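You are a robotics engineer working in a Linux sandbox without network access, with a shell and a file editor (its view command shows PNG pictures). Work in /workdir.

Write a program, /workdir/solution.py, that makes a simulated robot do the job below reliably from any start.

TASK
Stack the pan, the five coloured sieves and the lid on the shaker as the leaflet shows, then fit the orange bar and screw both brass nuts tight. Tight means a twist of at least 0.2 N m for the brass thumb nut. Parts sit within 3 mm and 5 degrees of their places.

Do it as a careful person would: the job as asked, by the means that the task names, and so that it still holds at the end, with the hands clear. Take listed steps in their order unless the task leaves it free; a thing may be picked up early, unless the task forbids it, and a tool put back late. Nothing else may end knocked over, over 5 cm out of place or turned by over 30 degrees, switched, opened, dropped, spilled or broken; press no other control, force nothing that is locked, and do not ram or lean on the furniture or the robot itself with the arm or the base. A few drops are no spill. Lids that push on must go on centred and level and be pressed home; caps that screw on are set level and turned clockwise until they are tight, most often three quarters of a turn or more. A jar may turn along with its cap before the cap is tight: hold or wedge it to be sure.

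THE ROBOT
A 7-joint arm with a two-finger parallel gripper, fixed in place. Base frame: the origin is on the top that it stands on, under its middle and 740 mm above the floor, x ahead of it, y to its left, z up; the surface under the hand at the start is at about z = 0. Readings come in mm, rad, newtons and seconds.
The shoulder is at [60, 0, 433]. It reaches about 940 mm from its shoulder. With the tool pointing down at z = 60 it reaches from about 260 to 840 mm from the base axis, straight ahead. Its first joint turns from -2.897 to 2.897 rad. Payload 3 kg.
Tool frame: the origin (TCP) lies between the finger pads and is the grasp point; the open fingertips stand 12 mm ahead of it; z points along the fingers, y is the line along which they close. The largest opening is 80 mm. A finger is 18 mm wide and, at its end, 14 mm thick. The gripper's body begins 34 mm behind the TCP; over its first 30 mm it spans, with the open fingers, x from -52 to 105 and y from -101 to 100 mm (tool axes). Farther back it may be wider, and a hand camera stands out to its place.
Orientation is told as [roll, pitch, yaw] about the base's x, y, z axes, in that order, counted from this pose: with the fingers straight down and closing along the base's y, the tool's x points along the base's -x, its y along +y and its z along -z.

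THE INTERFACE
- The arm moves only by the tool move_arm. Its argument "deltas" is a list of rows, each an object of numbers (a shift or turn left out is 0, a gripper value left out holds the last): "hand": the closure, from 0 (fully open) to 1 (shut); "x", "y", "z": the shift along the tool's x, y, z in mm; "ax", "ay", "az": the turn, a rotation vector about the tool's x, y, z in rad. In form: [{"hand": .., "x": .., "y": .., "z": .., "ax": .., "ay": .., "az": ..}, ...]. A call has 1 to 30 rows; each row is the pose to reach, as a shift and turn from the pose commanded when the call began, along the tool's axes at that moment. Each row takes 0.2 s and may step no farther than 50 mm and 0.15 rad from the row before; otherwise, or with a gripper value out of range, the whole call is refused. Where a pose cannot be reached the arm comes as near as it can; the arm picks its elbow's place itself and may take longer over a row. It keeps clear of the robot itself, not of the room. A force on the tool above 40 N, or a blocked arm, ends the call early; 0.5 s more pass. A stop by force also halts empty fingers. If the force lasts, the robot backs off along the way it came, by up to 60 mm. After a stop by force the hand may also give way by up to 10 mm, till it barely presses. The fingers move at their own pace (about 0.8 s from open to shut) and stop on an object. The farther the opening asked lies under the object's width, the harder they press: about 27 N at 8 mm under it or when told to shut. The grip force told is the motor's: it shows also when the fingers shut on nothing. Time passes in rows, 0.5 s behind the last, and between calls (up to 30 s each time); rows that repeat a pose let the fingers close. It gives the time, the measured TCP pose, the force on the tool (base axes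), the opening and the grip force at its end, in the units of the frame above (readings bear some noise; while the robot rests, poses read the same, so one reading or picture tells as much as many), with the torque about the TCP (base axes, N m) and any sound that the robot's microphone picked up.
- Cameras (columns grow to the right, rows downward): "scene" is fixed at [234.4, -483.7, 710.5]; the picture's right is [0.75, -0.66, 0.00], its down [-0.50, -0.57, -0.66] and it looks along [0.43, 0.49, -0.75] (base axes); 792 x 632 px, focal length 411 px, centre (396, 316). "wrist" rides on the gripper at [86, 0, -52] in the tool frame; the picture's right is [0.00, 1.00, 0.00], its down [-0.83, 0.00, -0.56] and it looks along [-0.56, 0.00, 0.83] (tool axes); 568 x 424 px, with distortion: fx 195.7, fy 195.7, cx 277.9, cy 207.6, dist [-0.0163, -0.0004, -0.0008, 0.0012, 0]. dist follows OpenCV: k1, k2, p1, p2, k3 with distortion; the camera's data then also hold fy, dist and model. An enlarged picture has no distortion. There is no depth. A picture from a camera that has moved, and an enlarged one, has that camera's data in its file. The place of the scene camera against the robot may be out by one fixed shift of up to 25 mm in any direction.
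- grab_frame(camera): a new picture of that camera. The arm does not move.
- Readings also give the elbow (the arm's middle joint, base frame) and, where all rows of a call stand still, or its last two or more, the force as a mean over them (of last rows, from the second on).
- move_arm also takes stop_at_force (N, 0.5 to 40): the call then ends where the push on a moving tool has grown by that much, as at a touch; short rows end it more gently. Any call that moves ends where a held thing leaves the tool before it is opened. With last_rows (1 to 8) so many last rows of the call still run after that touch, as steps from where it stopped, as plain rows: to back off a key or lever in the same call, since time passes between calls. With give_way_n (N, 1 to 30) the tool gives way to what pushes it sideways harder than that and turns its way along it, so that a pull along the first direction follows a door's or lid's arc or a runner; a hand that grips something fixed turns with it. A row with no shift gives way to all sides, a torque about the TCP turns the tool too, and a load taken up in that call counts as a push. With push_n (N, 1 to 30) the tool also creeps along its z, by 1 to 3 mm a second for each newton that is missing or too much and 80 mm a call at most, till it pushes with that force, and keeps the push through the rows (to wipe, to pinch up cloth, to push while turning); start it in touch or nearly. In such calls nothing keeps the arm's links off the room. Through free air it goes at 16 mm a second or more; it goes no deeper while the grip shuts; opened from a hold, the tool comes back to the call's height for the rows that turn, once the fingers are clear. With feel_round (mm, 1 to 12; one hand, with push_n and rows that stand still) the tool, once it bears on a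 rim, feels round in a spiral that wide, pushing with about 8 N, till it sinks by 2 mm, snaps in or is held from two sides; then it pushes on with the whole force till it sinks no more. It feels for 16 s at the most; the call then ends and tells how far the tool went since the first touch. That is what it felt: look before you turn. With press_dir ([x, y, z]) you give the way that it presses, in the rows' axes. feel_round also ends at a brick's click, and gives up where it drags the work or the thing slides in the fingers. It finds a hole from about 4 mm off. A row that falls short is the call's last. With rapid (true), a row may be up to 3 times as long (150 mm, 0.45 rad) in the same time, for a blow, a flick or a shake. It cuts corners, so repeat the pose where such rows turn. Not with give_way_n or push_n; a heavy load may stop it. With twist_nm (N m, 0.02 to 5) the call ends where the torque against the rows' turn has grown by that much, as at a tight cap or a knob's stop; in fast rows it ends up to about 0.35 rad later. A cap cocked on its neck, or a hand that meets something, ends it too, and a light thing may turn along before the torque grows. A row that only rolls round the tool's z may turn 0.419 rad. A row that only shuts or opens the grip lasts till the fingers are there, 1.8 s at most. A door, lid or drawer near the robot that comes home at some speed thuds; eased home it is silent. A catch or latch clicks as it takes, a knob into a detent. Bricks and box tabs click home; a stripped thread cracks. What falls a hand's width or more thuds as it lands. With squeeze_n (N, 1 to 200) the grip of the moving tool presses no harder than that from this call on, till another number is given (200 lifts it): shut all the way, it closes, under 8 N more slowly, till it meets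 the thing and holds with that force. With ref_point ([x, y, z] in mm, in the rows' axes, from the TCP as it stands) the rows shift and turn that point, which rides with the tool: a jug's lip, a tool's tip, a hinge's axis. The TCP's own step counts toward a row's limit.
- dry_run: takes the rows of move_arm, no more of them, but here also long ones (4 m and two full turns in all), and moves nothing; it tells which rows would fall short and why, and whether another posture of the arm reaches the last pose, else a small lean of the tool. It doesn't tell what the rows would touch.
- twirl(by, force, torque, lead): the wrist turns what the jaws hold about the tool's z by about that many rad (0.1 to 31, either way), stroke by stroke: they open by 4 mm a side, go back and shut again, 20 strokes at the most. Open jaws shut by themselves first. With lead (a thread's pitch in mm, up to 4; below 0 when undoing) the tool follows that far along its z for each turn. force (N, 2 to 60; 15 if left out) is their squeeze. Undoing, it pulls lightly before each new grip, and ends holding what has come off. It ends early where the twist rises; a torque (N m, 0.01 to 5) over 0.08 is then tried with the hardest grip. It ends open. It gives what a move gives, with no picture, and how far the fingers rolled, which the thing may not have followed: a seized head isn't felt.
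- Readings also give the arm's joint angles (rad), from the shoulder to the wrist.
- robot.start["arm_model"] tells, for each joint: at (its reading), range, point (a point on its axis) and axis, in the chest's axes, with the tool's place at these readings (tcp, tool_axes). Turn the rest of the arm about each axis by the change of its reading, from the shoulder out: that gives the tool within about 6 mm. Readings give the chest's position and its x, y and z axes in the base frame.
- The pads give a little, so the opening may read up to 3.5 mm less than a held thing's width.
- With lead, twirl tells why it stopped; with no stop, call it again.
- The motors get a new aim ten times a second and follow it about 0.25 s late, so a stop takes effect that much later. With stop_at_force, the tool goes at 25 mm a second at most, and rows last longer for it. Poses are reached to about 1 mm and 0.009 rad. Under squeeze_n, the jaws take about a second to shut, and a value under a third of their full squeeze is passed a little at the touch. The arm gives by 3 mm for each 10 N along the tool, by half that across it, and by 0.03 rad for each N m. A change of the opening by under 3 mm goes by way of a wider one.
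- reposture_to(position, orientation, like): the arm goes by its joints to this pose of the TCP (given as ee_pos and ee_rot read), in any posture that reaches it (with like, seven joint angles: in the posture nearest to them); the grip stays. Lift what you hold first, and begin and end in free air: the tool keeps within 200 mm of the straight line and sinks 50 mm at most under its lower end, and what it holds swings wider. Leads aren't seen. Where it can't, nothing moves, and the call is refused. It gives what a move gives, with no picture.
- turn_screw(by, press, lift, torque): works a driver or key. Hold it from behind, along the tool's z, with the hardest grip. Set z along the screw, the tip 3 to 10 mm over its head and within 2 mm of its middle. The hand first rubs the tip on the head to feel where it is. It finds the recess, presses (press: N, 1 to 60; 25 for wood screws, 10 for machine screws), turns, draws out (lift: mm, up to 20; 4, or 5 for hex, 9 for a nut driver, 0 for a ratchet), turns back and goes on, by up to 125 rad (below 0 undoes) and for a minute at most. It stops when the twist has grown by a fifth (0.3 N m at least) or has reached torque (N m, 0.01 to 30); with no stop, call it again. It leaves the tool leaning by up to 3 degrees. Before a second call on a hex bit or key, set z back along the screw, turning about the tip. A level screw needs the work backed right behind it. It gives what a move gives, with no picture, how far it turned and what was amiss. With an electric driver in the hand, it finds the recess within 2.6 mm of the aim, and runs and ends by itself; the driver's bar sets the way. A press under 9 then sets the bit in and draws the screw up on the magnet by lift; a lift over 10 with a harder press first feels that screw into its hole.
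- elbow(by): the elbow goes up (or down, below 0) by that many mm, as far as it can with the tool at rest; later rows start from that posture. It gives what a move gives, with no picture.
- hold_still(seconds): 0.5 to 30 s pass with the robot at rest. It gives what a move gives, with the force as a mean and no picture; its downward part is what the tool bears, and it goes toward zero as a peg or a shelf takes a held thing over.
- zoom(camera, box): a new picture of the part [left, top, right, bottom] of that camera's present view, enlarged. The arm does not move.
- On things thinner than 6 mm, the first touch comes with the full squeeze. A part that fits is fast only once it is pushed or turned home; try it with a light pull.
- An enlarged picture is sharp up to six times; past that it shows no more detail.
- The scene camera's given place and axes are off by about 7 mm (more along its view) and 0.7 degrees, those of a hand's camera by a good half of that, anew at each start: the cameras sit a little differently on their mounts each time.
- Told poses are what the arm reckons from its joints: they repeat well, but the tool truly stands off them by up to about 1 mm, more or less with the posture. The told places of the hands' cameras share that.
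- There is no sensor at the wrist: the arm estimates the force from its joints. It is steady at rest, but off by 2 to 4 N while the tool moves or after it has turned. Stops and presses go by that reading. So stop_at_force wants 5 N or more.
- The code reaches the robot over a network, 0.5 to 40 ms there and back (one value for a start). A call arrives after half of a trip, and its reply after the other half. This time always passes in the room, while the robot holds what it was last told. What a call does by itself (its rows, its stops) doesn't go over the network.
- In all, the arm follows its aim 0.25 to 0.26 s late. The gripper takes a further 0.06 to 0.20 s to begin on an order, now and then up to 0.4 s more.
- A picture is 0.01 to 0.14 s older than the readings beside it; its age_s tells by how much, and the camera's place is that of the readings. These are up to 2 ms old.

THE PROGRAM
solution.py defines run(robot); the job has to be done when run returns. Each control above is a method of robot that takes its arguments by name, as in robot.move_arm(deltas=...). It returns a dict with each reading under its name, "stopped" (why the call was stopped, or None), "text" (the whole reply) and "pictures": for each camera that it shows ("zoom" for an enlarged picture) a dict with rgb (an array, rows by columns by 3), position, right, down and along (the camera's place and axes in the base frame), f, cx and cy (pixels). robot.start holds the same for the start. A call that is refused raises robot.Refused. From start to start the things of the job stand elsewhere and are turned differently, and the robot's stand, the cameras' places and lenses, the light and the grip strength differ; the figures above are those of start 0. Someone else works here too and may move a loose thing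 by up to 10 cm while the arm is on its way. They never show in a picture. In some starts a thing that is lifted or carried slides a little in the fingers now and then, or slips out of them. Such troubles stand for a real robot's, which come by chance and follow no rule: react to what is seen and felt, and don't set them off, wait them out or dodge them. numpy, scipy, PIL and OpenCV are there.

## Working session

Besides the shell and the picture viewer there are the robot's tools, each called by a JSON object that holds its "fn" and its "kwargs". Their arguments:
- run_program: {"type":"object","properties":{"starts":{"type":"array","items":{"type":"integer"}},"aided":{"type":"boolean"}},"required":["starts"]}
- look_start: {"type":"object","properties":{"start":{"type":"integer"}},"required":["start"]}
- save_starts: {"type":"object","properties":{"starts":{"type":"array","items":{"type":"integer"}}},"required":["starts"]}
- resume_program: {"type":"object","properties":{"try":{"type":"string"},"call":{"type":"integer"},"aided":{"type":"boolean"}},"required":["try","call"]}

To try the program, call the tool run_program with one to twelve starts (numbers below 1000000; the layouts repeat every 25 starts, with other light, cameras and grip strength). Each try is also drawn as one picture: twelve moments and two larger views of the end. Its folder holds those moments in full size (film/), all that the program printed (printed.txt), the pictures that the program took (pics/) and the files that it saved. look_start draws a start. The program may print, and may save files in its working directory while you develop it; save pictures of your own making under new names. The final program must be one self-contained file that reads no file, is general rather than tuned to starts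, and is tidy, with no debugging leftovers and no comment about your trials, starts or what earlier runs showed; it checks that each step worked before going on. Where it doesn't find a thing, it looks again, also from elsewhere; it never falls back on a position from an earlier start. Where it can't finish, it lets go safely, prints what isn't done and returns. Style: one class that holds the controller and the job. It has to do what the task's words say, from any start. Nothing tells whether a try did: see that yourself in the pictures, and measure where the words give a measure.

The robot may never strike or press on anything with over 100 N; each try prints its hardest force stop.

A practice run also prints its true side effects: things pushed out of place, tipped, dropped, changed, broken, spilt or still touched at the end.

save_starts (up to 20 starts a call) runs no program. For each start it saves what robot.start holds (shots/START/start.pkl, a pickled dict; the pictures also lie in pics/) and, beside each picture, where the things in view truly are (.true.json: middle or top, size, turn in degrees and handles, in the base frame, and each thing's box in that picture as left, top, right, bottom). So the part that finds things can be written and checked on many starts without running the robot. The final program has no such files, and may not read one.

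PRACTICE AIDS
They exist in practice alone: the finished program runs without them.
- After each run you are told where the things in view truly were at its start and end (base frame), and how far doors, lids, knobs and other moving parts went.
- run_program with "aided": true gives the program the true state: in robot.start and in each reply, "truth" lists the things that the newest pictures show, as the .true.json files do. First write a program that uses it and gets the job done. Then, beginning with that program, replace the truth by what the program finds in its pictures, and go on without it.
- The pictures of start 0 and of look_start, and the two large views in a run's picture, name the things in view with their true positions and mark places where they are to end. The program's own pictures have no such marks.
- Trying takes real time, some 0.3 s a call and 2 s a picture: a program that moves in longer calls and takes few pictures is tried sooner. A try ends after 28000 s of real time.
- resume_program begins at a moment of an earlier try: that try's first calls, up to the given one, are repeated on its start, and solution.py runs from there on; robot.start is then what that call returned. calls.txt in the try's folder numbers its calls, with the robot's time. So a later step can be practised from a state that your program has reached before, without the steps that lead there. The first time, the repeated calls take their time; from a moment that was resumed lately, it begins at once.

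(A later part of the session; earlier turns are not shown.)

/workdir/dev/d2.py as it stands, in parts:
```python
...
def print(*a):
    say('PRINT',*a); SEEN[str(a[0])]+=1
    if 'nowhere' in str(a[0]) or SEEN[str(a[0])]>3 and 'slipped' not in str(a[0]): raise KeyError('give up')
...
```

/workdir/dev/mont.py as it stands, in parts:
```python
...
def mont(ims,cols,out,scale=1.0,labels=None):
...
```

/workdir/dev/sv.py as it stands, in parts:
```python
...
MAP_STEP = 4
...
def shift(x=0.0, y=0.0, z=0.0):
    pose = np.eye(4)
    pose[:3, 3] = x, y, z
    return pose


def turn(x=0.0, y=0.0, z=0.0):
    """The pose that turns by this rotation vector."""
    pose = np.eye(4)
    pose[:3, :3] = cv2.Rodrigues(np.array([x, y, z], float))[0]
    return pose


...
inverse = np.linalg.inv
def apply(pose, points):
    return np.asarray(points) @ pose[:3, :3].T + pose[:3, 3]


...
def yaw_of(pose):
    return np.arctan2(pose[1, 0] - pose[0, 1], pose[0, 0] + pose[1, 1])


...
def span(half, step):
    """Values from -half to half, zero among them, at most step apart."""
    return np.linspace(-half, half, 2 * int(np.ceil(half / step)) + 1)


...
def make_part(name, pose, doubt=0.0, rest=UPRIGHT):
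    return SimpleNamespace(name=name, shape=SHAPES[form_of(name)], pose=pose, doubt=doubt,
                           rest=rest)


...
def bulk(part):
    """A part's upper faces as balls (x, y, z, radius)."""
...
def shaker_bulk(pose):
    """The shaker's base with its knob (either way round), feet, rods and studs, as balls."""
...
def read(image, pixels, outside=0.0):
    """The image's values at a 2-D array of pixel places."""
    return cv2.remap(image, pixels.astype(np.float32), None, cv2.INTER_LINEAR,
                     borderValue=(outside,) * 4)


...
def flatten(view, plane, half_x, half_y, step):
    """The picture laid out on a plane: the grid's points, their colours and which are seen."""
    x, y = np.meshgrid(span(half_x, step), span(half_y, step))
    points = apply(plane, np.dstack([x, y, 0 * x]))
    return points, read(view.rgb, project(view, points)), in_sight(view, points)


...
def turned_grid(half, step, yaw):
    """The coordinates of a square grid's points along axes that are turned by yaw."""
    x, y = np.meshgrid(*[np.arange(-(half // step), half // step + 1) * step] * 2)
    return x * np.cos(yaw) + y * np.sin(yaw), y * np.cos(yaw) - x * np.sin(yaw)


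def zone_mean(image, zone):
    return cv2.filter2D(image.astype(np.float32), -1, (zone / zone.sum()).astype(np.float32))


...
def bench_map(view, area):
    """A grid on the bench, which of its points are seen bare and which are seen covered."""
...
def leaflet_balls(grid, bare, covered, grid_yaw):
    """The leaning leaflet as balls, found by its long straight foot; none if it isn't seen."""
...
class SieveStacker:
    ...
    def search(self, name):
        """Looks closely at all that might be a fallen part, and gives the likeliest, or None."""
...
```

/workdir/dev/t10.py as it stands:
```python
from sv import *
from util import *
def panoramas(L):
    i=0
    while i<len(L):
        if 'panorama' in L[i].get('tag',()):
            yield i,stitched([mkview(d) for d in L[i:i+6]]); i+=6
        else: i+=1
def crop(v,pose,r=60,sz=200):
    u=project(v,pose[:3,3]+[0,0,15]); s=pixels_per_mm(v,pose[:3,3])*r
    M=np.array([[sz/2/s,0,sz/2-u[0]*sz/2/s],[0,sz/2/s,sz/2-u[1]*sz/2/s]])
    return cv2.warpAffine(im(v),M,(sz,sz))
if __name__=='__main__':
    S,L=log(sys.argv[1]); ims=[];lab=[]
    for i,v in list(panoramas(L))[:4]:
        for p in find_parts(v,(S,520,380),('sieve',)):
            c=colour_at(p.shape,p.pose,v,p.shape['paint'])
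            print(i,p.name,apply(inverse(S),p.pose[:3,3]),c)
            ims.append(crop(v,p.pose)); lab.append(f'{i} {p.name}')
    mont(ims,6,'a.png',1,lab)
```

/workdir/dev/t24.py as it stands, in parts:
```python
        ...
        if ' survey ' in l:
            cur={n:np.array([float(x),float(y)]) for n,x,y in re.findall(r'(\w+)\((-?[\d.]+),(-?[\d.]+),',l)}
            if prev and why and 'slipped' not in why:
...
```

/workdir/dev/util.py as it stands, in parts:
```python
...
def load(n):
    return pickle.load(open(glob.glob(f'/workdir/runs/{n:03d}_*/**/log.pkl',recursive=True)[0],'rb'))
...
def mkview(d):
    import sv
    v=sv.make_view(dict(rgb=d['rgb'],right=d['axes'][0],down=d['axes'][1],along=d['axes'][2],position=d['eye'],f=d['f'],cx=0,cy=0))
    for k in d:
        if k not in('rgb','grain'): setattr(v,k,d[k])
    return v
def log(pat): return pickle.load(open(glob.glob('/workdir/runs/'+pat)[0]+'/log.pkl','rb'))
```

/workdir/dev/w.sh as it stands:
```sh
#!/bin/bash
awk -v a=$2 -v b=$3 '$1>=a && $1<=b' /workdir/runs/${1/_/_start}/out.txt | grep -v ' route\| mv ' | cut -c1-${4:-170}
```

View /workdir/dev/a.png

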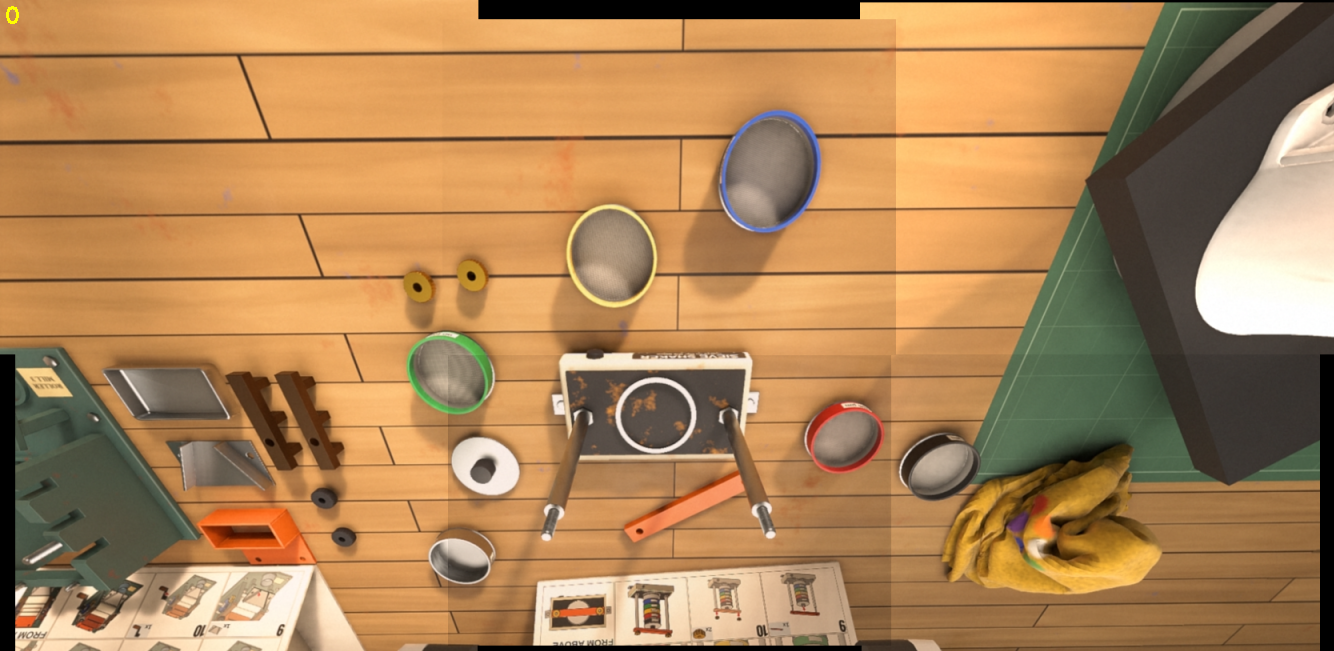

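```bash
cd /workdir/dev; cat > t34.py <<'E'
from t10 import *
import json,os,re
# truth leaflets per layout
T={}
for f in glob.glob('/workdir/shots/*/pics/*.true.json'):
    s=int(f.split('/')[3])%25
    for t in json.load(open(f))['things']:
        if t['name']=='sieve leaflet': T[s]=(t['centre'],t['yaw'])
print(sorted(T))
os.makedirs('panos',exist_ok=True); seen=set()
for r in sorted(glob.glob('/workdir/runs/0[2-9]*_start*'),reverse=True):
    s=int(r.split('start')[1])
    if s in seen or not os.path.exists(r+'/log.pkl'): continue
    if os.path.exists(f'panos/{s}.pkl'): seen.add(s); continue
    try: S,L=pickle.load(open(r+'/log.pkl','rb')); i,v=next(panoramas(L))
    except Exception as e: continue
    if i>12 or i<9: continue
    seen.add(s); d={k:x for k,x in vars(v).items() if k not in('slopes','rgb')}; d['rgb']=v.rgb.astype(np.uint8)
    m=re.search(r'survey.*',open(r+'/out.txt').read())
    pickle.dump((S,d,m and m.group(0)),open(f'panos/{s}.pkl','wb'))
pickle.dump(T,open('leaf.pkl','wb')); print(len(seen),sorted(seen))
E
python3 t34.py
```

```text
[0, 1, 3, 4, 5, 6, 7, 9, 10, 13, 15, 17, 18, 20, 22, 23]
86 [1, 2, 3, 4, 5, 6, 7, 8, 9, 10, 12, 13, 14, 15, 16, 17, 18, 19, 20, 21, 22, 23, 24, 37, 39, 48, 301, 302, 303, 304, 305, 306, 307, 308, 309, 310, 311, 312, 313, 314, 315, 316, 317, 318, 319, 320, 321, 322, 323, 324, 325, 326, 327, 328, 329, 330, 331, 332, 333, 334, 335, 336, 337, 338, 339, 340, 341, 342, 343, 344, 345, 346, 347, 348, 349, 350, 351, 352, 353, 354, 355, 356, 357, 358, 359, 360]
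```

```bash
cd /workdir/dev; cat > t35.py <<'E'
from t10 import *
import re
T=pickle.load(open('leaf.pkl','rb'))
T.update({2:([710,48,133],-47),8:([730,22,133],-45),12:([11,716,133],46),14:([435,-424,133],-96),16:([707,51,133],-54),19:([751,-42,133],-46),21:([632,132,133],-40),24:([714,60,133],-41)})
def cases(which=None):
    for f in sorted(glob.glob('panos/*.pkl'),key=lambda f:int(f[6:-4])):
        s=int(f[6:-4])
        if which and s not in which: continue
        S,d,line=pickle.load(open(f,'rb')); v=mkview(d)
        foot=None
        if s%25 in T:
            c,y=T[s%25]; foot=shift(*c[:2])@turn(z=np.radians(y))@shift(y=-67)
        yield s,S,v,foot,line
if __name__=='__main__':
  for s,S,v,foot,line in cases():
    if foot is None: print(s,re.search(r'leaflet.*',line).group(0)); continue
    grid,rgb,seen=flatten(v,S,520,380,4); light=np.log(cv2.GaussianBlur(rgb,(0,0),.7)+10); ch=light[...,:2]-light[...,1:]
    near=seen&(np.linalg.norm(grid-S[:3,3],axis=-1)<280)
    l=apply(inverse(foot),grid); m=seen&(abs(l[...,0])<200)&(l[...,1]>4)&(l[...,1]<40)
    F=inverse(S)@foot; w=np.median(ch[near],0); p=np.median(ch[m],0)
    g,b,c=bench_map(v,(S,520,380)); B=leaflet_balls(g,b,c,yaw_of(S))
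    if s>300: print(s,F[:2,3].round(),'%3.0f'%np.degrees(yaw_of(F)),'n',m.sum(),'wood',w,'paper-wood',p-w,'dL %.2f'%(np.median(light[m].mean(-1))-np.median(light[near].mean(-1))),'cov %.2f'%c[m].mean(),(apply(inverse(foot),B[:,:3].mean(0))[:2]-[0,67]).round() if len(B) else None)
E
python3 t35.py
```

```text
301 [ -1. 268.]  -4 n 899 wood [0.23 0.33] paper-wood [-0.18 -0.27] dL 0.52 cov 0.97 [ -0. -28.]
302 [  5. 264.]  -2 n 901 wood [0.21 0.34] paper-wood [-0.15 -0.25] dL 0.28 cov 0.97 [  3. -28.]
303 [-40. 273.]   5 n 901 wood [0.21 0.32] paper-wood [-0.18 -0.25] dL 0.28 cov 0.98 [ -0. -24.]
304 [  1. 281.]  -2 n 900 wood [0.27 0.39] paper-wood [-0.21 -0.31] dL 0.49 cov 0.96 [ -0. -29.]
305 [ 19. 254.]   1 n 900 wood [0.31 0.37] paper-wood [-0.24 -0.32] dL 0.70 cov 0.97 [ -3. -26.]
306 [-34. 260.]   0 n 900 wood [0.22 0.33] paper-wood [-0.17 -0.24] dL 0.30 cov 0.91 [-14. -28.]
307 [ 30. 247.]   3 n 899 wood [0.22 0.38] paper-wood [-0.17 -0.28] dL 0.33 cov 0.97 [  2. -27.]
308 [ 40. 259.]  -0 n 900 wood [0.12 0.21] paper-wood [-0.15 -0.22] dL 0.29 cov 0.99 [ -0. -27.]
309 [ -4. 240.]  -1 n 900 wood [0.21 0.28] paper-wood [-0.18 -0.23] dL 0.13 cov 0.97 [ -1. -27.]
310 [ -2. 277.]  -1 n 900 wood [0.29 0.39] paper-wood [-0.18 -0.29] dL 0.34 cov 0.95 [ -0. -25.]
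311 leaflet [ 42. 275. 132.] clutter 1025
312 [ 57. 226.]   1 n 898 wood [0.18 0.3 ] paper-wood [-0.19 -0.28] dL 0.33 cov 0.98 [  4. -26.]
313 [ -0. 269.]   6 n 900 wood [0.22 0.28] paper-wood [-0.15 -0.21] dL 0.22 cov 0.97 [  4. -25.]
314 [-43. 263.]  -6 n 898 wood [0.22 0.33] paper-wood [-0.17 -0.25] dL 0.25 cov 0.95 [ -2. -28.]
315 [-78. 261.]  -4 n 900 wood [0.21 0.28] paper-wood [-0.16 -0.24] dL 0.26 cov 0.97 [ -0. -25.]
316 [ -5. 264.]  -9 n 902 wood [0.21 0.27] paper-wood [-0.15 -0.21] dL 0.16 cov 0.96 [ -8. -25.]
317 [ -3. 274.]   5 n 900 wood [0.22 0.31] paper-wood [-0.17 -0.25] dL 0.29 cov 0.98 [  0. -26.]
318 [ 45. 260.]  -0 n 900 wood [0.16 0.23] paper-wood [-0.15 -0.22] dL 0.26 cov 0.98 [ -1. -28.]
319 [ 49. 229.]  -1 n 901 wood [0.22 0.35] paper-wood [-0.16 -0.25] dL 0.20 cov 0.94 [  2. -25.]
320 [-110.  251.]  -8 n 902 wood [0.28 0.4 ] paper-wood [-0.22 -0.32] dL 0.48 cov 0.95 [ -3. -27.]
321 [-51. 268.]   5 n 900 wood [0.19 0.28] paper-wood [-0.17 -0.24] dL 0.21 cov 0.98 [  5. -25.]
322 [ 52. 269.]   1 n 899 wood [0.2  0.27] paper-wood [-0.15 -0.22] dL 0.20 cov 0.98 [  5. -24.]
323 [ 36. 265.]  -6 n 899 wood [0.26 0.39] paper-wood [-0.17 -0.3 ] dL 0.20 cov 0.96 [ -4. -25.]
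324 [-43. 276.]   4 n 899 wood [0.21 0.37] paper-wood [-0.16 -0.25] dL 0.18 cov 0.91 [  0. -23.]
325 [-29. 262.]   4 n 902 wood [0.22 0.3 ] paper-wood [-0.15 -0.22] dL 0.19 cov 0.92 [ -1. -26.]
326 [  1. 268.]  -4 n 901 wood [0.16 0.26] paper-wood [-0.14 -0.23] dL 0.19 cov 0.98 [ -2. -28.]
327 [  7. 264.]  -2 n 899 wood [0.29 0.38] paper-wood [-0.19 -0.29] dL 0.43 cov 0.94 [  2. -28.]
328 [-41. 272.]   5 n 901 wood [0.23 0.3 ] paper-wood [-0.18 -0.24] dL 0.18 cov 0.98 [  3. -24.]
329 [ -1. 282.]  -2 n 899 wood [0.22 0.31] paper-wood [-0.17 -0.24] dL 0.17 cov 0.97 [  2. -25.]
330 [ 18. 255.]   1 n 900 wood [0.19 0.32] paper-wood [-0.15 -0.25] dL 0.27 cov 0.97 [  3. -27.]
331 [-34. 260.]   0 n 900 wood [0.25 0.32] paper-wood [-0.2  -0.26] dL 0.34 cov 0.97 [ -2. -28.]
332 [ 29. 248.]   3 n 898 wood [0.3  0.38] paper-wood [-0.16 -0.25] dL 0.39 cov 0.80 [ -3. -27.]
333 [ 41. 259.]  -0 n 900 wood [0.2  0.29] paper-wood [-0.17 -0.26] dL 0.36 cov 0.98 [ -1. -27.]
334 [ -4. 240.]  -1 n 900 wood [0.23 0.33] paper-wood [-0.14 -0.23] dL 0.14 cov 0.88 [ -9. -24.]
335 [ -2. 278.]  -1 n 900 wood [0.19 0.26] paper-wood [-0.14 -0.22] dL 0.21 cov 0.97 [  1. -25.]
336 leaflet [ 42. 275. 132.] clutter 961
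337 [ 56. 226.]   1 n 900 wood [0.23 0.34] paper-wood [-0.16 -0.23] dL 0.28 cov 0.90 [  1. -26.]
338 [ -1. 269.]   6 n 900 wood [0.21 0.33] paper-wood [-0.15 -0.24] dL 0.18 cov 0.94 [  1. -25.]
339 [-43. 264.]  -6 n 899 wood [0.28 0.37] paper-wood [-0.17 -0.25] dL 0.24 cov 0.87 [ -5. -24.]
340 [-79. 260.]  -4 n 902 wood [0.19 0.28] paper-wood [-0.15 -0.21] dL 0.07 cov 0.96 [ -4. -24.]
341 [ -6. 265.]  -9 n 901 wood [0.23 0.29] paper-wood [-0.23 -0.27] dL 0.48 cov 0.98 [  6. -28.]
342 [ -2. 274.]   5 n 899 wood [0.16 0.27] paper-wood [-0.14 -0.22] dL 0.21 cov 0.98 [  4. -26.]
343 [ 44. 260.]   0 n 900 wood [0.24 0.32] paper-wood [-0.16 -0.25] dL 0.16 cov 0.97 [  4. -24.]
344 [ 50. 230.]  -1 n 900 wood [0.38 0.45] paper-wood [-0.3 -0.3] dL 0.39 cov 0.82 [  2. -25.]
345 [-111.  251.]  -8 n 901 wood [0.23 0.31] paper-wood [-0.18 -0.28] dL 0.45 cov 0.96 [ -9. -28.]
346 [-51. 268.]   5 n 899 wood [0.17 0.24] paper-wood [-0.16 -0.24] dL 0.34 cov 0.99 [  0. -28.]
347 [ 55. 268.]   1 n 900 wood [0.17 0.26] paper-wood [-0.15 -0.21] dL 0.23 cov 0.99 [ -2. -24.]
348 [ 36. 265.]  -6 n 899 wood [0.25 0.35] paper-wood [-0.16 -0.24] dL 0.33 cov 0.86 [ -4. -25.]
349 [-41. 275.]   4 n 897 wood [0.31 0.44] paper-wood [-0.15 -0.24] dL 0.22 cov 0.36 [ 120. -339.]
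350 [-27. 261.]   4 n 900 wood [0.18 0.27] paper-wood [-0.14 -0.22] dL 0.25 cov 0.97 [ -2. -25.]
351 [ -1. 268.]  -4 n 898 wood [0.25 0.38] paper-wood [-0.16 -0.26] dL 0.34 cov 0.89 [ -4. -24.]
352 [  6. 265.]  -2 n 901 wood [0.23 0.34] paper-wood [-0.16 -0.27] dL 0.31 cov 0.97 [ -1. -28.]
353 [-40. 273.]   5 n 902 wood [0.16 0.22] paper-wood [-0.15 -0.21] dL 0.20 cov 0.98 [ -3. -29.]
354 [  0. 281.]  -2 n 900 wood [0.19 0.3 ] paper-wood [-0.19 -0.29] dL 0.56 cov 0.98 [  1. -29.]
355 [ 20. 254.]   1 n 900 wood [0.25 0.38] paper-wood [-0.15 -0.27] dL 0.05 cov 0.92 [ -3. -26.]
356 [-34. 260.]   0 n 900 wood [0.22 0.34] paper-wood [-0.18 -0.27] dL 0.43 cov 0.97 [ -2. -28.]
357 [ 30. 247.]   3 n 900 wood [0.24 0.4 ] paper-wood [-0.18 -0.29] dL 0.43 cov 0.94 [  2. -27.]
358 [ 41. 259.]  -0 n 900 wood [0.23 0.34] paper-wood [-0.15 -0.25] dL 0.10 cov 0.96 [ -2. -27.]
359 [ -4. 239.]  -1 n 901 wood [0.2  0.27] paper-wood [-0.14 -0.21] dL 0.16 cov 0.97 [  3. -27.]
360 [ -3. 277.]  -1 n 900 wood [0.22 0.32] paper-wood [-0.16 -0.26] dL 0.34 cov 0.97 [ -4. -25.]
```

```bash
cd /workdir/dev; cat > t36.py <<'E'
from t35 import *
def bmap(view,area,lo,hi,ac):
    grid, rgb, seen = flatten(view, *area, MAP_STEP)
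    light = np.log(cv2.GaussianBlur(rgb, (0, 0), 0.7) + 10)
    near = seen & (np.linalg.norm(grid - area[0][:3, 3], axis=-1) < 280)
    r,g,b = np.moveaxis(light-np.median(light[near],0),-1,0)
    bare = (r-b>lo)&(r-b<hi)&(abs(g-0.6*r-0.4*b)<ac)&(g>-0.75)
    bare = cv2.morphologyEx(bare.astype(np.uint8), cv2.MORPH_CLOSE, np.ones((3, 3))) > 0
    return grid, seen & bare, seen & ~bare
def scores(grid,bare,covered,gy,foot):
    half=210; t=f=0; l=apply(inverse(foot@shift(y=-26)),grid); off=None
    for yaw in np.r_[span(0.3, 0.03), np.pi + span(0.3, 0.03)]:
        a, b = turned_grid(half + 60, MAP_STEP, yaw); behind = abs(b - 15) < 15
        sc = (zone_mean(covered, behind & (abs(a) < half))* zone_mean(bare, (abs(b + 10) < 10) & (abs(a) < half))* (2 + zone_mean(bare, behind & (abs(abs(a) - half - 25) < 20))) / 3)
        m=(abs(l[...,0])<260)&(abs(l[...,1])<60)&(abs(yaw)<1)
        if (sc*m).max()>t: t=(sc*m).max(); off=l.reshape(-1,3)[(sc*m).argmax()][:2]
        f=max(f,(sc*~m).max())
    return t,f,*abs(off)
def knownmask(grid,v,S,line):
    K=[shaker_bulk(S)]+[bulk(make_part(n,S@shift(float(x),float(y)))) for n,x,y in re.findall(r'(\w+)\((-?[\d.]+),(-?[\d.]+),',line) if n!='bar']
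    K=np.concatenate(K); st=v.eye[2]/(v.eye[2]-K[:,2]); sh=v.eye[:2]+(K[:,:2]-v.eye[:2])*st[:,None]
    return (cdist(grid.reshape(-1,3)[:,:2],sh)<20+K[:,3]*st).any(1).reshape(grid.shape[:2])
if __name__=='__main__':
  R={}
  for s,S,v,foot,line in cases():
    if foot is None: continue
    A=(S,520,380); g,b,c=bench_map(v,A); km=knownmask(g,v,S,line); L=apply(inverse(S),g); z=(abs(L[...,0])<260)&(L[...,1]>-260)&(L[...,1]<160)&~km
    R.setdefault('old',[]).append((s,*scores(g,b,c,yaw_of(S),foot),c[z].mean()))
    for lo in(-.18,-.22,-.26):
        g,b,c=bmap(v,A,lo,.38,.08)
        R.setdefault(lo,[]).append((s,*scores(g,b,c&~km,yaw_of(S),foot),c[z].mean()))
  for k,a in R.items():
    a=np.array(a); print(k,'true min',np.sort(a[:,1])[:5],a[np.argsort(a[:,1])[:5],0],'false max',np.sort(a[:,2])[-3:],'off',a[:,3:5].max(0),'false cover med/max',np.median(a[:,5]).round(3),np.sort(a[:,5])[-4:],a[np.argsort(a[:,5])[-4:],0])
E
time python3 t36.py
```

```text
old true min [0.57 0.73 0.77 0.82 0.85] [349. 332.  18.  48. 344.] false max [0.63 0.63 0.64] off [84.65  3.09] false cover med/max 0.034 [0.04 0.05 0.05 0.05] [  6. 342. 308. 356.]
-0.18 true min [0.67 0.68 0.74 0.8  0.81] [331. 302. 352.  12.  18.] false max [0.6  0.62 0.68] off [10.99 18.41] false cover med/max 0.038 [0.05 0.05 0.05 0.05] [302. 331. 356.   2.]
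-0.22 true min [0.82 0.84 0.85 0.85 0.86] [ 12.  18. 344. 312. 357.] false max [0.58 0.6  0.68] off [10.99 10.  ] false cover med/max 0.038 [0.05 0.05 0.05 0.05] [302. 331. 356.   2.]
-0.26 true min [0.85 0.85 0.86 0.87 0.87] [ 12.  48. 344. 337. 357.] false max [0.59 0.6  0.68] off [11.1   6.55] false cover med/max 0.037 [0.05 0.05 0.05 0.05] [302. 331. 356.   2.]
real	3m13.832s
user	3m0.542s
sys	0m13.348s
```

```bash
cd /workdir/dev; cat > t37.py <<'E'
from t36 import *
R=[];ims=[];lab=[]
for s,S,v,foot,line in cases():
    A=(S,520,380); g,b,c=bmap(v,A,-.27,.38,.08)
    if s in(349,344,308,356):
        g0,b0,c0=bench_map(v,A); rgb=flatten(v,*A,4)[1][...,::-1].astype(np.uint8)
        for x in(rgb,np.dstack([c0*255,c0*255,b0*120]).astype(np.uint8),np.dstack([c*255,c*255,b*120]).astype(np.uint8)): ims.append(np.ascontiguousarray(x[::-1])); lab.append(str(s))
    if foot is not None: R.append((s,*scores(g,b,c,yaw_of(S),foot)))
a=np.array(R); print('true min',np.sort(a[:,1])[:5],a[np.argsort(a[:,1])[:5],0],'false max',np.sort(a[:,2])[-5:],a[np.argsort(a[:,2])[-5:],0],'off',a[:,3:5].max(0))
mont(ims,6,'a.png',1,lab)
E
python3 t37.py
```

```text
true min [0.81 0.88 0.88 0.88 0.89] [ 48. 357.   3. 332. 337.] false max [0.64 0.64 0.65 0.65 0.68] [323.  48. 348.  23. 332.] off [10.37  6.41]
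```

View /workdir/dev/a.png

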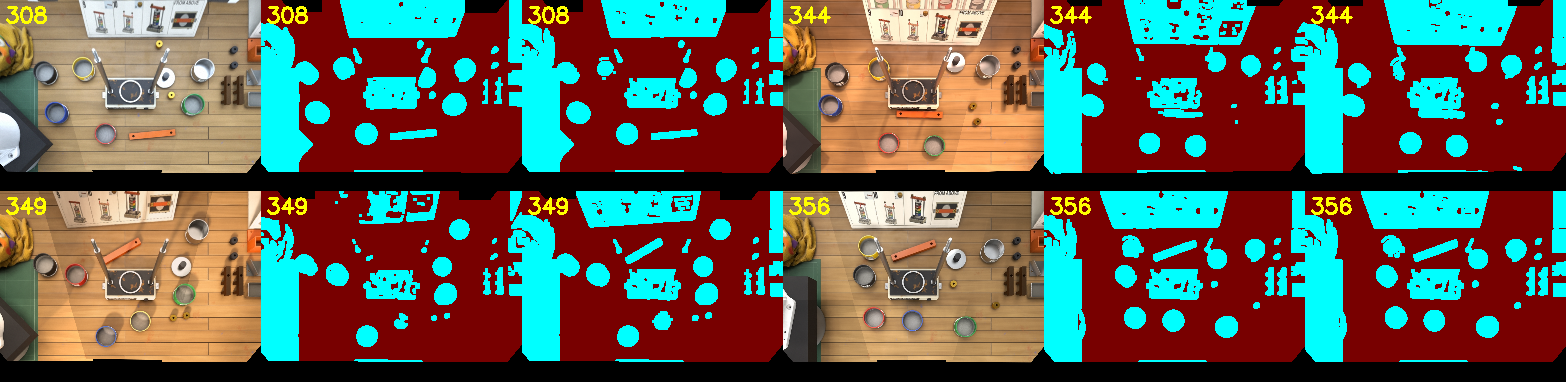

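```bash
cd /workdir/dev; ./w.sh 047_352 305 440 260 | head -40; echo; ./w.sh 047_354 325 375 200; echo;  grep -A8 "TEST moved bar" ../runs/047_start351/out.txt | cut -c1-200
```

```text
 310.1   meas 90 measure_held/lower_onto/deliver lid q0.79 (0.2,-0.1,180.7|z 0.001,-0.001,1.0|x -45) d [-0.1 -0.  -0.1]
 312.6   meas 91 deliver lid q0.81 (0.2,0.1,180.2|z -0.001,0.005,1.0|x -45) d [0.1 0.1 0.2]
 314.6 FIT bar
 314.6  plan plan_grasp 1.0s None
 314.6  plan plan_touch 0.8s ('8.4', '(0.4,114.2,74.0|z -0.000,0.000,-1.0|x -52)', '(0.4,114.2,24.0|z -0.000,0.000,-1.0|x -52)', '[ 0.15  0.67 -0.26  2.27  0.62  0.27 -2.11]')
 321.9   exam 92 approach bar q0.91 True (-0.4,115.2,0.0|z 0.000,0.000,1.0|x 0) d [-0.8  1.   0. ]
 321.9  plan plan_grasp 0.5s None
 321.9  plan plan_grasp 0.8s None
 321.9  plan plan_grasp 0.3s None
 321.9  plan plan_grasp 0.4s None
 321.9  plan plan_grasp 0.4s None
 321.9  plan plan_grasp 0.4s None
 321.9  plan plan_grasp 0.5s None
 321.9  plan plan_grasp 0.8s ('70.1', '(44.6,115.3,67.2|z -0.435,-0.001,-0.9|x -180)', '(44.6,115.3,17.2|z -0.435,-0.001,-0.9|x -180)', '[-0.08  0.83 -0.22  1.83  0.47  0.96  0.15]')
 335.2   NOTE move (2.4,115.7,24.0|z -0.000,0.000,-1.0|x -51) [1.0, 0.5, -0.9] 0.0 [ 0.08  0.81 -0.18  2.18  0.67  0.21 -2.16] stopped in row 1: the force on the tool passed its limit at 40 N (the readings are from after the stop); the commanded pose is now th
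 335.2 PRINT Setback: the bar caught on something
 336.1   NOTE set_fingers (2.3,115.4,24.2|z -0.002,-0.001,-1.0|x -51) [0.3, 0.6, 0.9] 12.0 [ 0.08  0.81 -0.18  2.18  0.67  0.21 -2.16] stopped in row 1: the force on the tool passed its limit at 40 N (the readings are from after the stop); the commanded pose i
 336.1 FIT bar
 346.8  survey 23.0s bar(1.2,114.4,0.0) nut(123.8,-119.1,0.0) nut(70.3,69.5,0.0) leaflet [  6. 303. 132.] clutter 977
 346.8  plan plan_grasp 0.4s None
 346.8  plan plan_touch 0.3s ('8.0', '(1.2,114.4,74.0|z -0.000,0.000,-1.0|x -52)', '(1.2,114.4,24.0|z -0.000,0.000,-1.0|x -52)', '[ 0.15  0.67 -0.26  2.27  0.62  0.28 -2.11]')
 356.5   exam 105 approach bar q0.90 True (0.7,114.9,0.0|z 0.000,0.000,1.0|x 0) d [-0.4  0.5  0. ]
 356.5  plan plan_grasp 0.4s None
 356.5  plan plan_grasp 0.4s None
 356.5  plan plan_grasp 0.3s ('47.3', '(101.1,149.9,65.7|z -0.149,-0.000,-1.0|x 0)', '(101.1,149.9,15.7|z -0.149,-0.000,-1.0|x 0)', '[-0.35  0.85  0.09  1.81  0.    0.62 -2.64]')
 383.4  survey 23.1s bar(123.8,147.5,0.0) nut(123.8,-119.1,0.0) nut(70.3,69.4,0.0) leaflet [  6. 303. 132.] clutter 970
 383.4  plan plan_grasp 0.2s ('24.8', '(123.8,147.5,64.5|z -0.000,0.000,-1.0|x -0)', '(123.8,147.5,14.5|z -0.000,0.000,-1.0|x -0)', '[-0.41  0.86  0.13  1.83 -0.22  0.47 -2.47]')
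 393.2   exam 118 approach bar q1.00 True (123.4,147.6,0.0|z 0.000,0.000,1.0|x -0) d [-0.4  0.1  0. ]
 393.2 PRINT TEST moved bar
 397.7   meas 119 has_hold/pick_up/pick_up bar q0.69 (152.9,143.4,9.4|z 0.010,0.139,1.0|x -0) d [-5.4 -4.   9.4]
 398.9  plan plan_delivery 0.0s ('3.6', '(-35.0,-125.3,269.2|z 0.007,0.002,-1.0|x -0)', '(-35.0,-0.3,222.2|z 0.007,0.002,-1.0|x -0)', '[-0.51 -0.19 -0.2   2.77 -0.07  0.55 -2.99]')
 402.7   NOTE travel (145.4,-175.2,110.0|z 0.002,0.010,-1.0|x -11) [-0.5, 0.5, -1.8] 0.0 [-0.84  0.63  0.02  2.12 -0.01  0.39 -2.97] stopped: the held thing left the tool; the commanded pose is now the measured one
 402.7 PRINT Setback: the bar slipped out of the fingers
 404.9 FIT bar
 408.2  survey 10.0s bar(168.1,-180.8,0.0) nut(123.7,-118.8,0.0) nut(70.2,69.2,0.0) leaflet [  6. 303. 132.] clutter 970
 408.2  plan plan_grasp 0.0s ('6.7', '(168.1,-180.8,64.5|z 0.000,0.000,-1.0|x -143)', '(168.1,-180.8,14.5|z 0.000,0.000,-1.0|x -143)', '[-0.82  0.78  0.    1.99 -0.    0.37 -0.68]')
 417.1   exam 126 approach bar q0.99 True (167.8,-179.8,0.0|z 0.000,0.000,1.0|x 37) d [0.4 0.9 0. ]
 421.7   meas 127 has_hold/pick_up/pick_up bar q0.99 (167.5,-179.8,-0.2|z 0.009,-0.010,1.0|x 37) d [-0.3  0.3 -0.2]
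 423.1  plan plan_delivery 0.1s ('4.7', '(-0.3,-124.8,269.2|z 0.000,0.002,-1.0|x 180)', '(-0.3,0.2,222.2|z 0.000,0.002,-1.0|x 180)', '[-0.57 -0.09 -0.13  2.66 -0.02  0.57  0.1 ]')
 425.8   meas 128 measure_held/deliver bar q0.94 (-0.7,-124.3,255.1|z 0.003,-0.011,1.0|x -0) d [-0.3  0.4 -0.1]

 327.1   meas 85 has_hold/pick_up/pick_up bar q0.64 (-109.4,100.4,7.5|z 0.003,-0.046,1.0|x 24) d [-17.3  -1.8   7.5]
 328.2  plan plan_delivery 0.0s ('3.4', '(-64.6,-125.9,270.0|z -0.000,-0.000,-1.0|x 0)', '(-64.6,-0.9,223.0|z -0.000,-0.000,-1.0|x 0)', '[-0.52 -0.28 -0.18  2.86 -0.09  0.56 -2.97]')
 335.6   meas 86 measure_held/deliver bar q0.56 (-3.1,-125.3,254.9|z 0.005,-0.001,1.0|x 0) d [-2.8 -0.8 -0.3]
 337.1   meas 87 measure_held/lower_onto/deliver bar q0.53 (-1.6,-0.8,253.6|z 0.001,-0.003,1.0|x 0) d [ 0.7 -0.1 -0.6]
 338.2   meas 88 measure_held/lower_onto/deliver bar q0.72 (-16.0,-3.2,263.7|z -0.031,0.005,1.0|x -0) d [-14.   -2.    9.1]
 342.1   NOTE move (-48.4,1.0,251.6|z -0.033,0.001,-1.0|x 1) [-0.6, -1.8, 2.1] 23.4  stopped in row 2: the force on the tool changed by as much as was asked; the commanded pose now lies on the row's l
 342.1 PRINT Setback: the hand met something on its way down
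 345.8 FIT bar
 345.8  plan plan_delivery 0.0s ('8.4', '(47.7,-126.4,262.4|z 0.029,-0.004,-1.0|x -179)', '(47.7,-1.4,215.4|z 0.029,-0.004,-1.0|x -179)', '[-0.52  0.04 -0.18  2.53  0.    0.54  0.07]')
 350.5   meas 89 measure_held/deliver bar q0.89 (11.5,-127.2,249.2|z -0.006,0.006,1.0|x -179) d [-11.2   1.8  -5.9]
 350.5 PRINT Setback: the bar has shifted in the fingers
 354.2 FIT bar
 354.2  plan plan_delivery 0.0s ('3.1', '(36.5,-125.0,268.1|z 0.024,-0.000,-1.0|x -180)', '(36.5,0.0,221.1|z 0.024,-0.000,-1.0|x -180)', '[-0.53  0.   -0.17  2.56 -0.    0.56  0.08]')
 355.4   meas 90 measure_held/deliver bar q0.95 (4.2,-125.3,252.9|z 0.005,0.005,1.0|x -180) d [-4.7 -0.  -1.2]
 357.2   meas 91 measure_held/lower_onto/deliver bar q0.93 (7.4,0.2,254.6|z 0.014,-0.005,1.0|x -180) d [-1.7  0.  -0.4]
 365.6   meas 92 measure_held/lower_onto/deliver bar q0.88 (1.0,-0.1,207.7|z -0.002,-0.002,1.0|x 180) d [-0.4  0.   0.1]
 368.0   meas 93 deliver bar q0.91 (-0.1,-0.0,207.3|z -0.007,-0.002,1.0|x 180) d [ 0.1  0.  -0.7]
 368.0 FIT nut
 368.0  plan plan_grasp 0.1s ('4.7', '(177.7,165.4,64.5|z 0.000,0.000,-1.0|x -120)', '(177.7,165.4,14.5|z 0.000,0.000,-1.0|x -120)', '[-0.28  0.97  0.    1.57 -0.    0.6  -0.54]')
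 373.4   exam 94 approach nut q0.94 True (178.1,166.4,0.0|z 0.000,0.000,1.0|x -0) d [0.5 1.  0. ]

 288.5 PRINT TEST moved bar
 292.9   meas 75 has_hold/pick_up/pick_up bar q0.81 (-12.7,164.1,1.0|z -0.058,-0.166,1.0|x 165) d [-28.5  -1.6   1. ]
 293.9  plan plan_delivery 0.0s ('3.1', '(65.7,-125.2,270.0|z -0.002,0.003,-1.0|x 180)', '(65.7,-0.2,223.0|z -0.002,0.003,-1.0|x 180)', '[ 0.26  0.05 -0.09  2.48  0.01  0.61  0.16]')
 293.9   route 0.6s (101.2,152.4,83.8|z -0.001,0.003,-1.0|x 165) (250.0,130.0,110.0|z -0.000,-0.000,-1.0|x -162) (250.0,-130.0,110.0|z -0.000,-0.000,-1.0|x 177)
 300.6   meas 76 measure_held/deliver bar q0.64 (2.1,-124.7,254.2|z -0.009,-0.024,1.0|x 180) d [-2.5 -0.3 -0.8]
 302.4   meas 77 measure_held/lower_onto/deliver bar q0.55 (0.1,0.3,254.1|z -0.010,-0.015,1.0|x -180) d [2.4 0.3 0.1]
 307.1   NOTE move (65.9,0.7,252.3|z -0.010,-0.007,-1.0|x -180) [0.6, 0.8, 0.1] 23.6  stopped in row 5: the force on the tool changed by as much as was asked; the commanded pose now lies on the row's 
 307.1    mv lower_onto [  0.2   0.3 -29.4   1.1  -0.4   1.6] [0.6, 0.8, 0.1] 23.6
 307.1   meas 78 measure_held/lower_onto/deliver bar q0.60 (0.1,0.6,236.5|z 0.012,0.001,1.0|x -180) d [ 0.  -0.  -0.5]
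```

```bash
cd /workdir/dev; python3 - <<'E'
import glob,re,numpy as np
R=[]
for f in glob.glob('/workdir/runs/047_*/out.txt'):
    prev=''
    for l in open(f):
        if 'has_hold' in l and 'TEST' not in prev:
            m=re.search(r'(\w+) q([\d.]+).*\|z (\S+),(\S+),1.*d \[(.*)\]',l); R.append((np.linalg.norm(np.array(m[5].split(),float)).round(1),np.hypot(float(m[3]),float(m[4])).round(3),m[1],m[2]))
        prev=l
print([tuple(map(str,r)) for r in sorted(R)[-4:]],[tuple(map(str,r)) for r in sorted(R,key=lambda r:r[1])[-4:]])
E
grep "mv slide" ../runs/047_start352/out.txt; grep -l "mv slide" ../runs/0[34]*/out.txt | wc -l; grep -n " 33[0-9]\.\| 32[0-9]\." ../runs/047_start352/calls.txt | cut -c1-140 | head -20; cat e16.py | head -30
```

```text
[('1.5', '0.003', 'blue', '0.94'), ('1.6', '0.0', 'blue', '0.98'), ('1.8', '0.0', 'blue', '0.86'), ('1.8', '0.018', 'blue', '0.96')] [('0.2', '0.025', 'bar', '0.98'), ('0.3', '0.028', 'lid', '0.76'), ('0.3', '0.031', 'bar', '0.96'), ('0.5', '0.038', 'lid', '0.85')]
 334.3    mv slide_clear [ 0.1 -1.  -2.4 -2.   0.  -6.9] [-4.4, 3.0, 9.5] 0.0
 335.2    mv slide_clear [-8.   9.2 -2.5 -0.   0.  -6.9] [1.0, 0.5, -0.9] 0.0
 365.7    mv slide_clear [-0.2 -0.4 -2.5  2.  -0.  -0.6] [-2.1, -0.3, 4.0] 0.0
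 371.7    mv slide_clear [-0.3 -0.3 -2.3  2.   0.   6.4] [-2.9, 2.2, 9.7] 0.0
17
256:256 320.2 s reposture_to
257:257 321.9 s reposture_to
258:258 321.9 s zoom
259:259 328.0 s move_arm
260:260 330.5 s move_arm
261:261 331.4 s move_arm
262:262 332.1 s move_arm
263:263 332.8 s move_arm
264:264 334.3 s move_arm
265:265 335.2 s move_arm
266:266 336.1 s move_arm
267:267 338.2 s reposture_to
268:268 339.9 s reposture_to
def restore(robot,path):
    s=Dev.__new__(Dev); vars(s).update(pickle.load(open(path+'/state.pkl','rb'))); s.robot=robot; ME.append(s)
    s.held=None
    r=robot.hold_still(seconds=0.5); s.note(r)
    s.lens=make_view(robot.grab_frame(camera='wrist')['pictures']['wrist'])
    return s
def run(robot):
    s=restore(robot,'/workdir/runs/039_start313')
    def truth():
        r=robot.zoom(camera='wrist',box=[200,150,360,270])
        return [t['yaw'] for t in r['truth'] if 'brass' in str(t) and t['centre'][2]>100][0]
    def stroke(by,sq,steps=1,start=-3.3,tr=False):
        s.roll(start-s.joints[6]); t0=s.twist; s.set_fingers(0,sq); T=[];O=[];Y=[]; f=s.reply['finger_force']
        for i in range(steps):
            s.roll(by/steps); T.append(s.twist-t0); O.append(s.opening)
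            if tr: Y.append(truth())
        s.set_fingers(37)
        say(by,sq,f,'yaw',truth(),'tw',np.array(T),'end %.2f'%(s.twist-t0),O,Y)
    s.set_fingers(37)
    def brisk(by,sq,start=-3.3):
        s.roll(start-s.joints[6]); s.set_fingers(0,sq); f=s.reply['finger_force']; s.roll(by); s.set_fingers(37); return truth()
    say(truth())
    for sq in (6,10,15,20,25,33,200):
        say(sq,[brisk(1.5,sq) for i in range(5)])
    for rep in range(3):
        y0=truth()
        while abs((truth()-y0+180)%360-180)<25: brisk(-0.7,200,-2)
        s.roll(-3-s.joints[6]); out=[]
        for k in range(24):
            s.set_fingers(0,200); s.roll(0.06); a=s.twist; s.set_fingers(37); out.append('%d:%.2f'%(truth(),a-s.twist))
```

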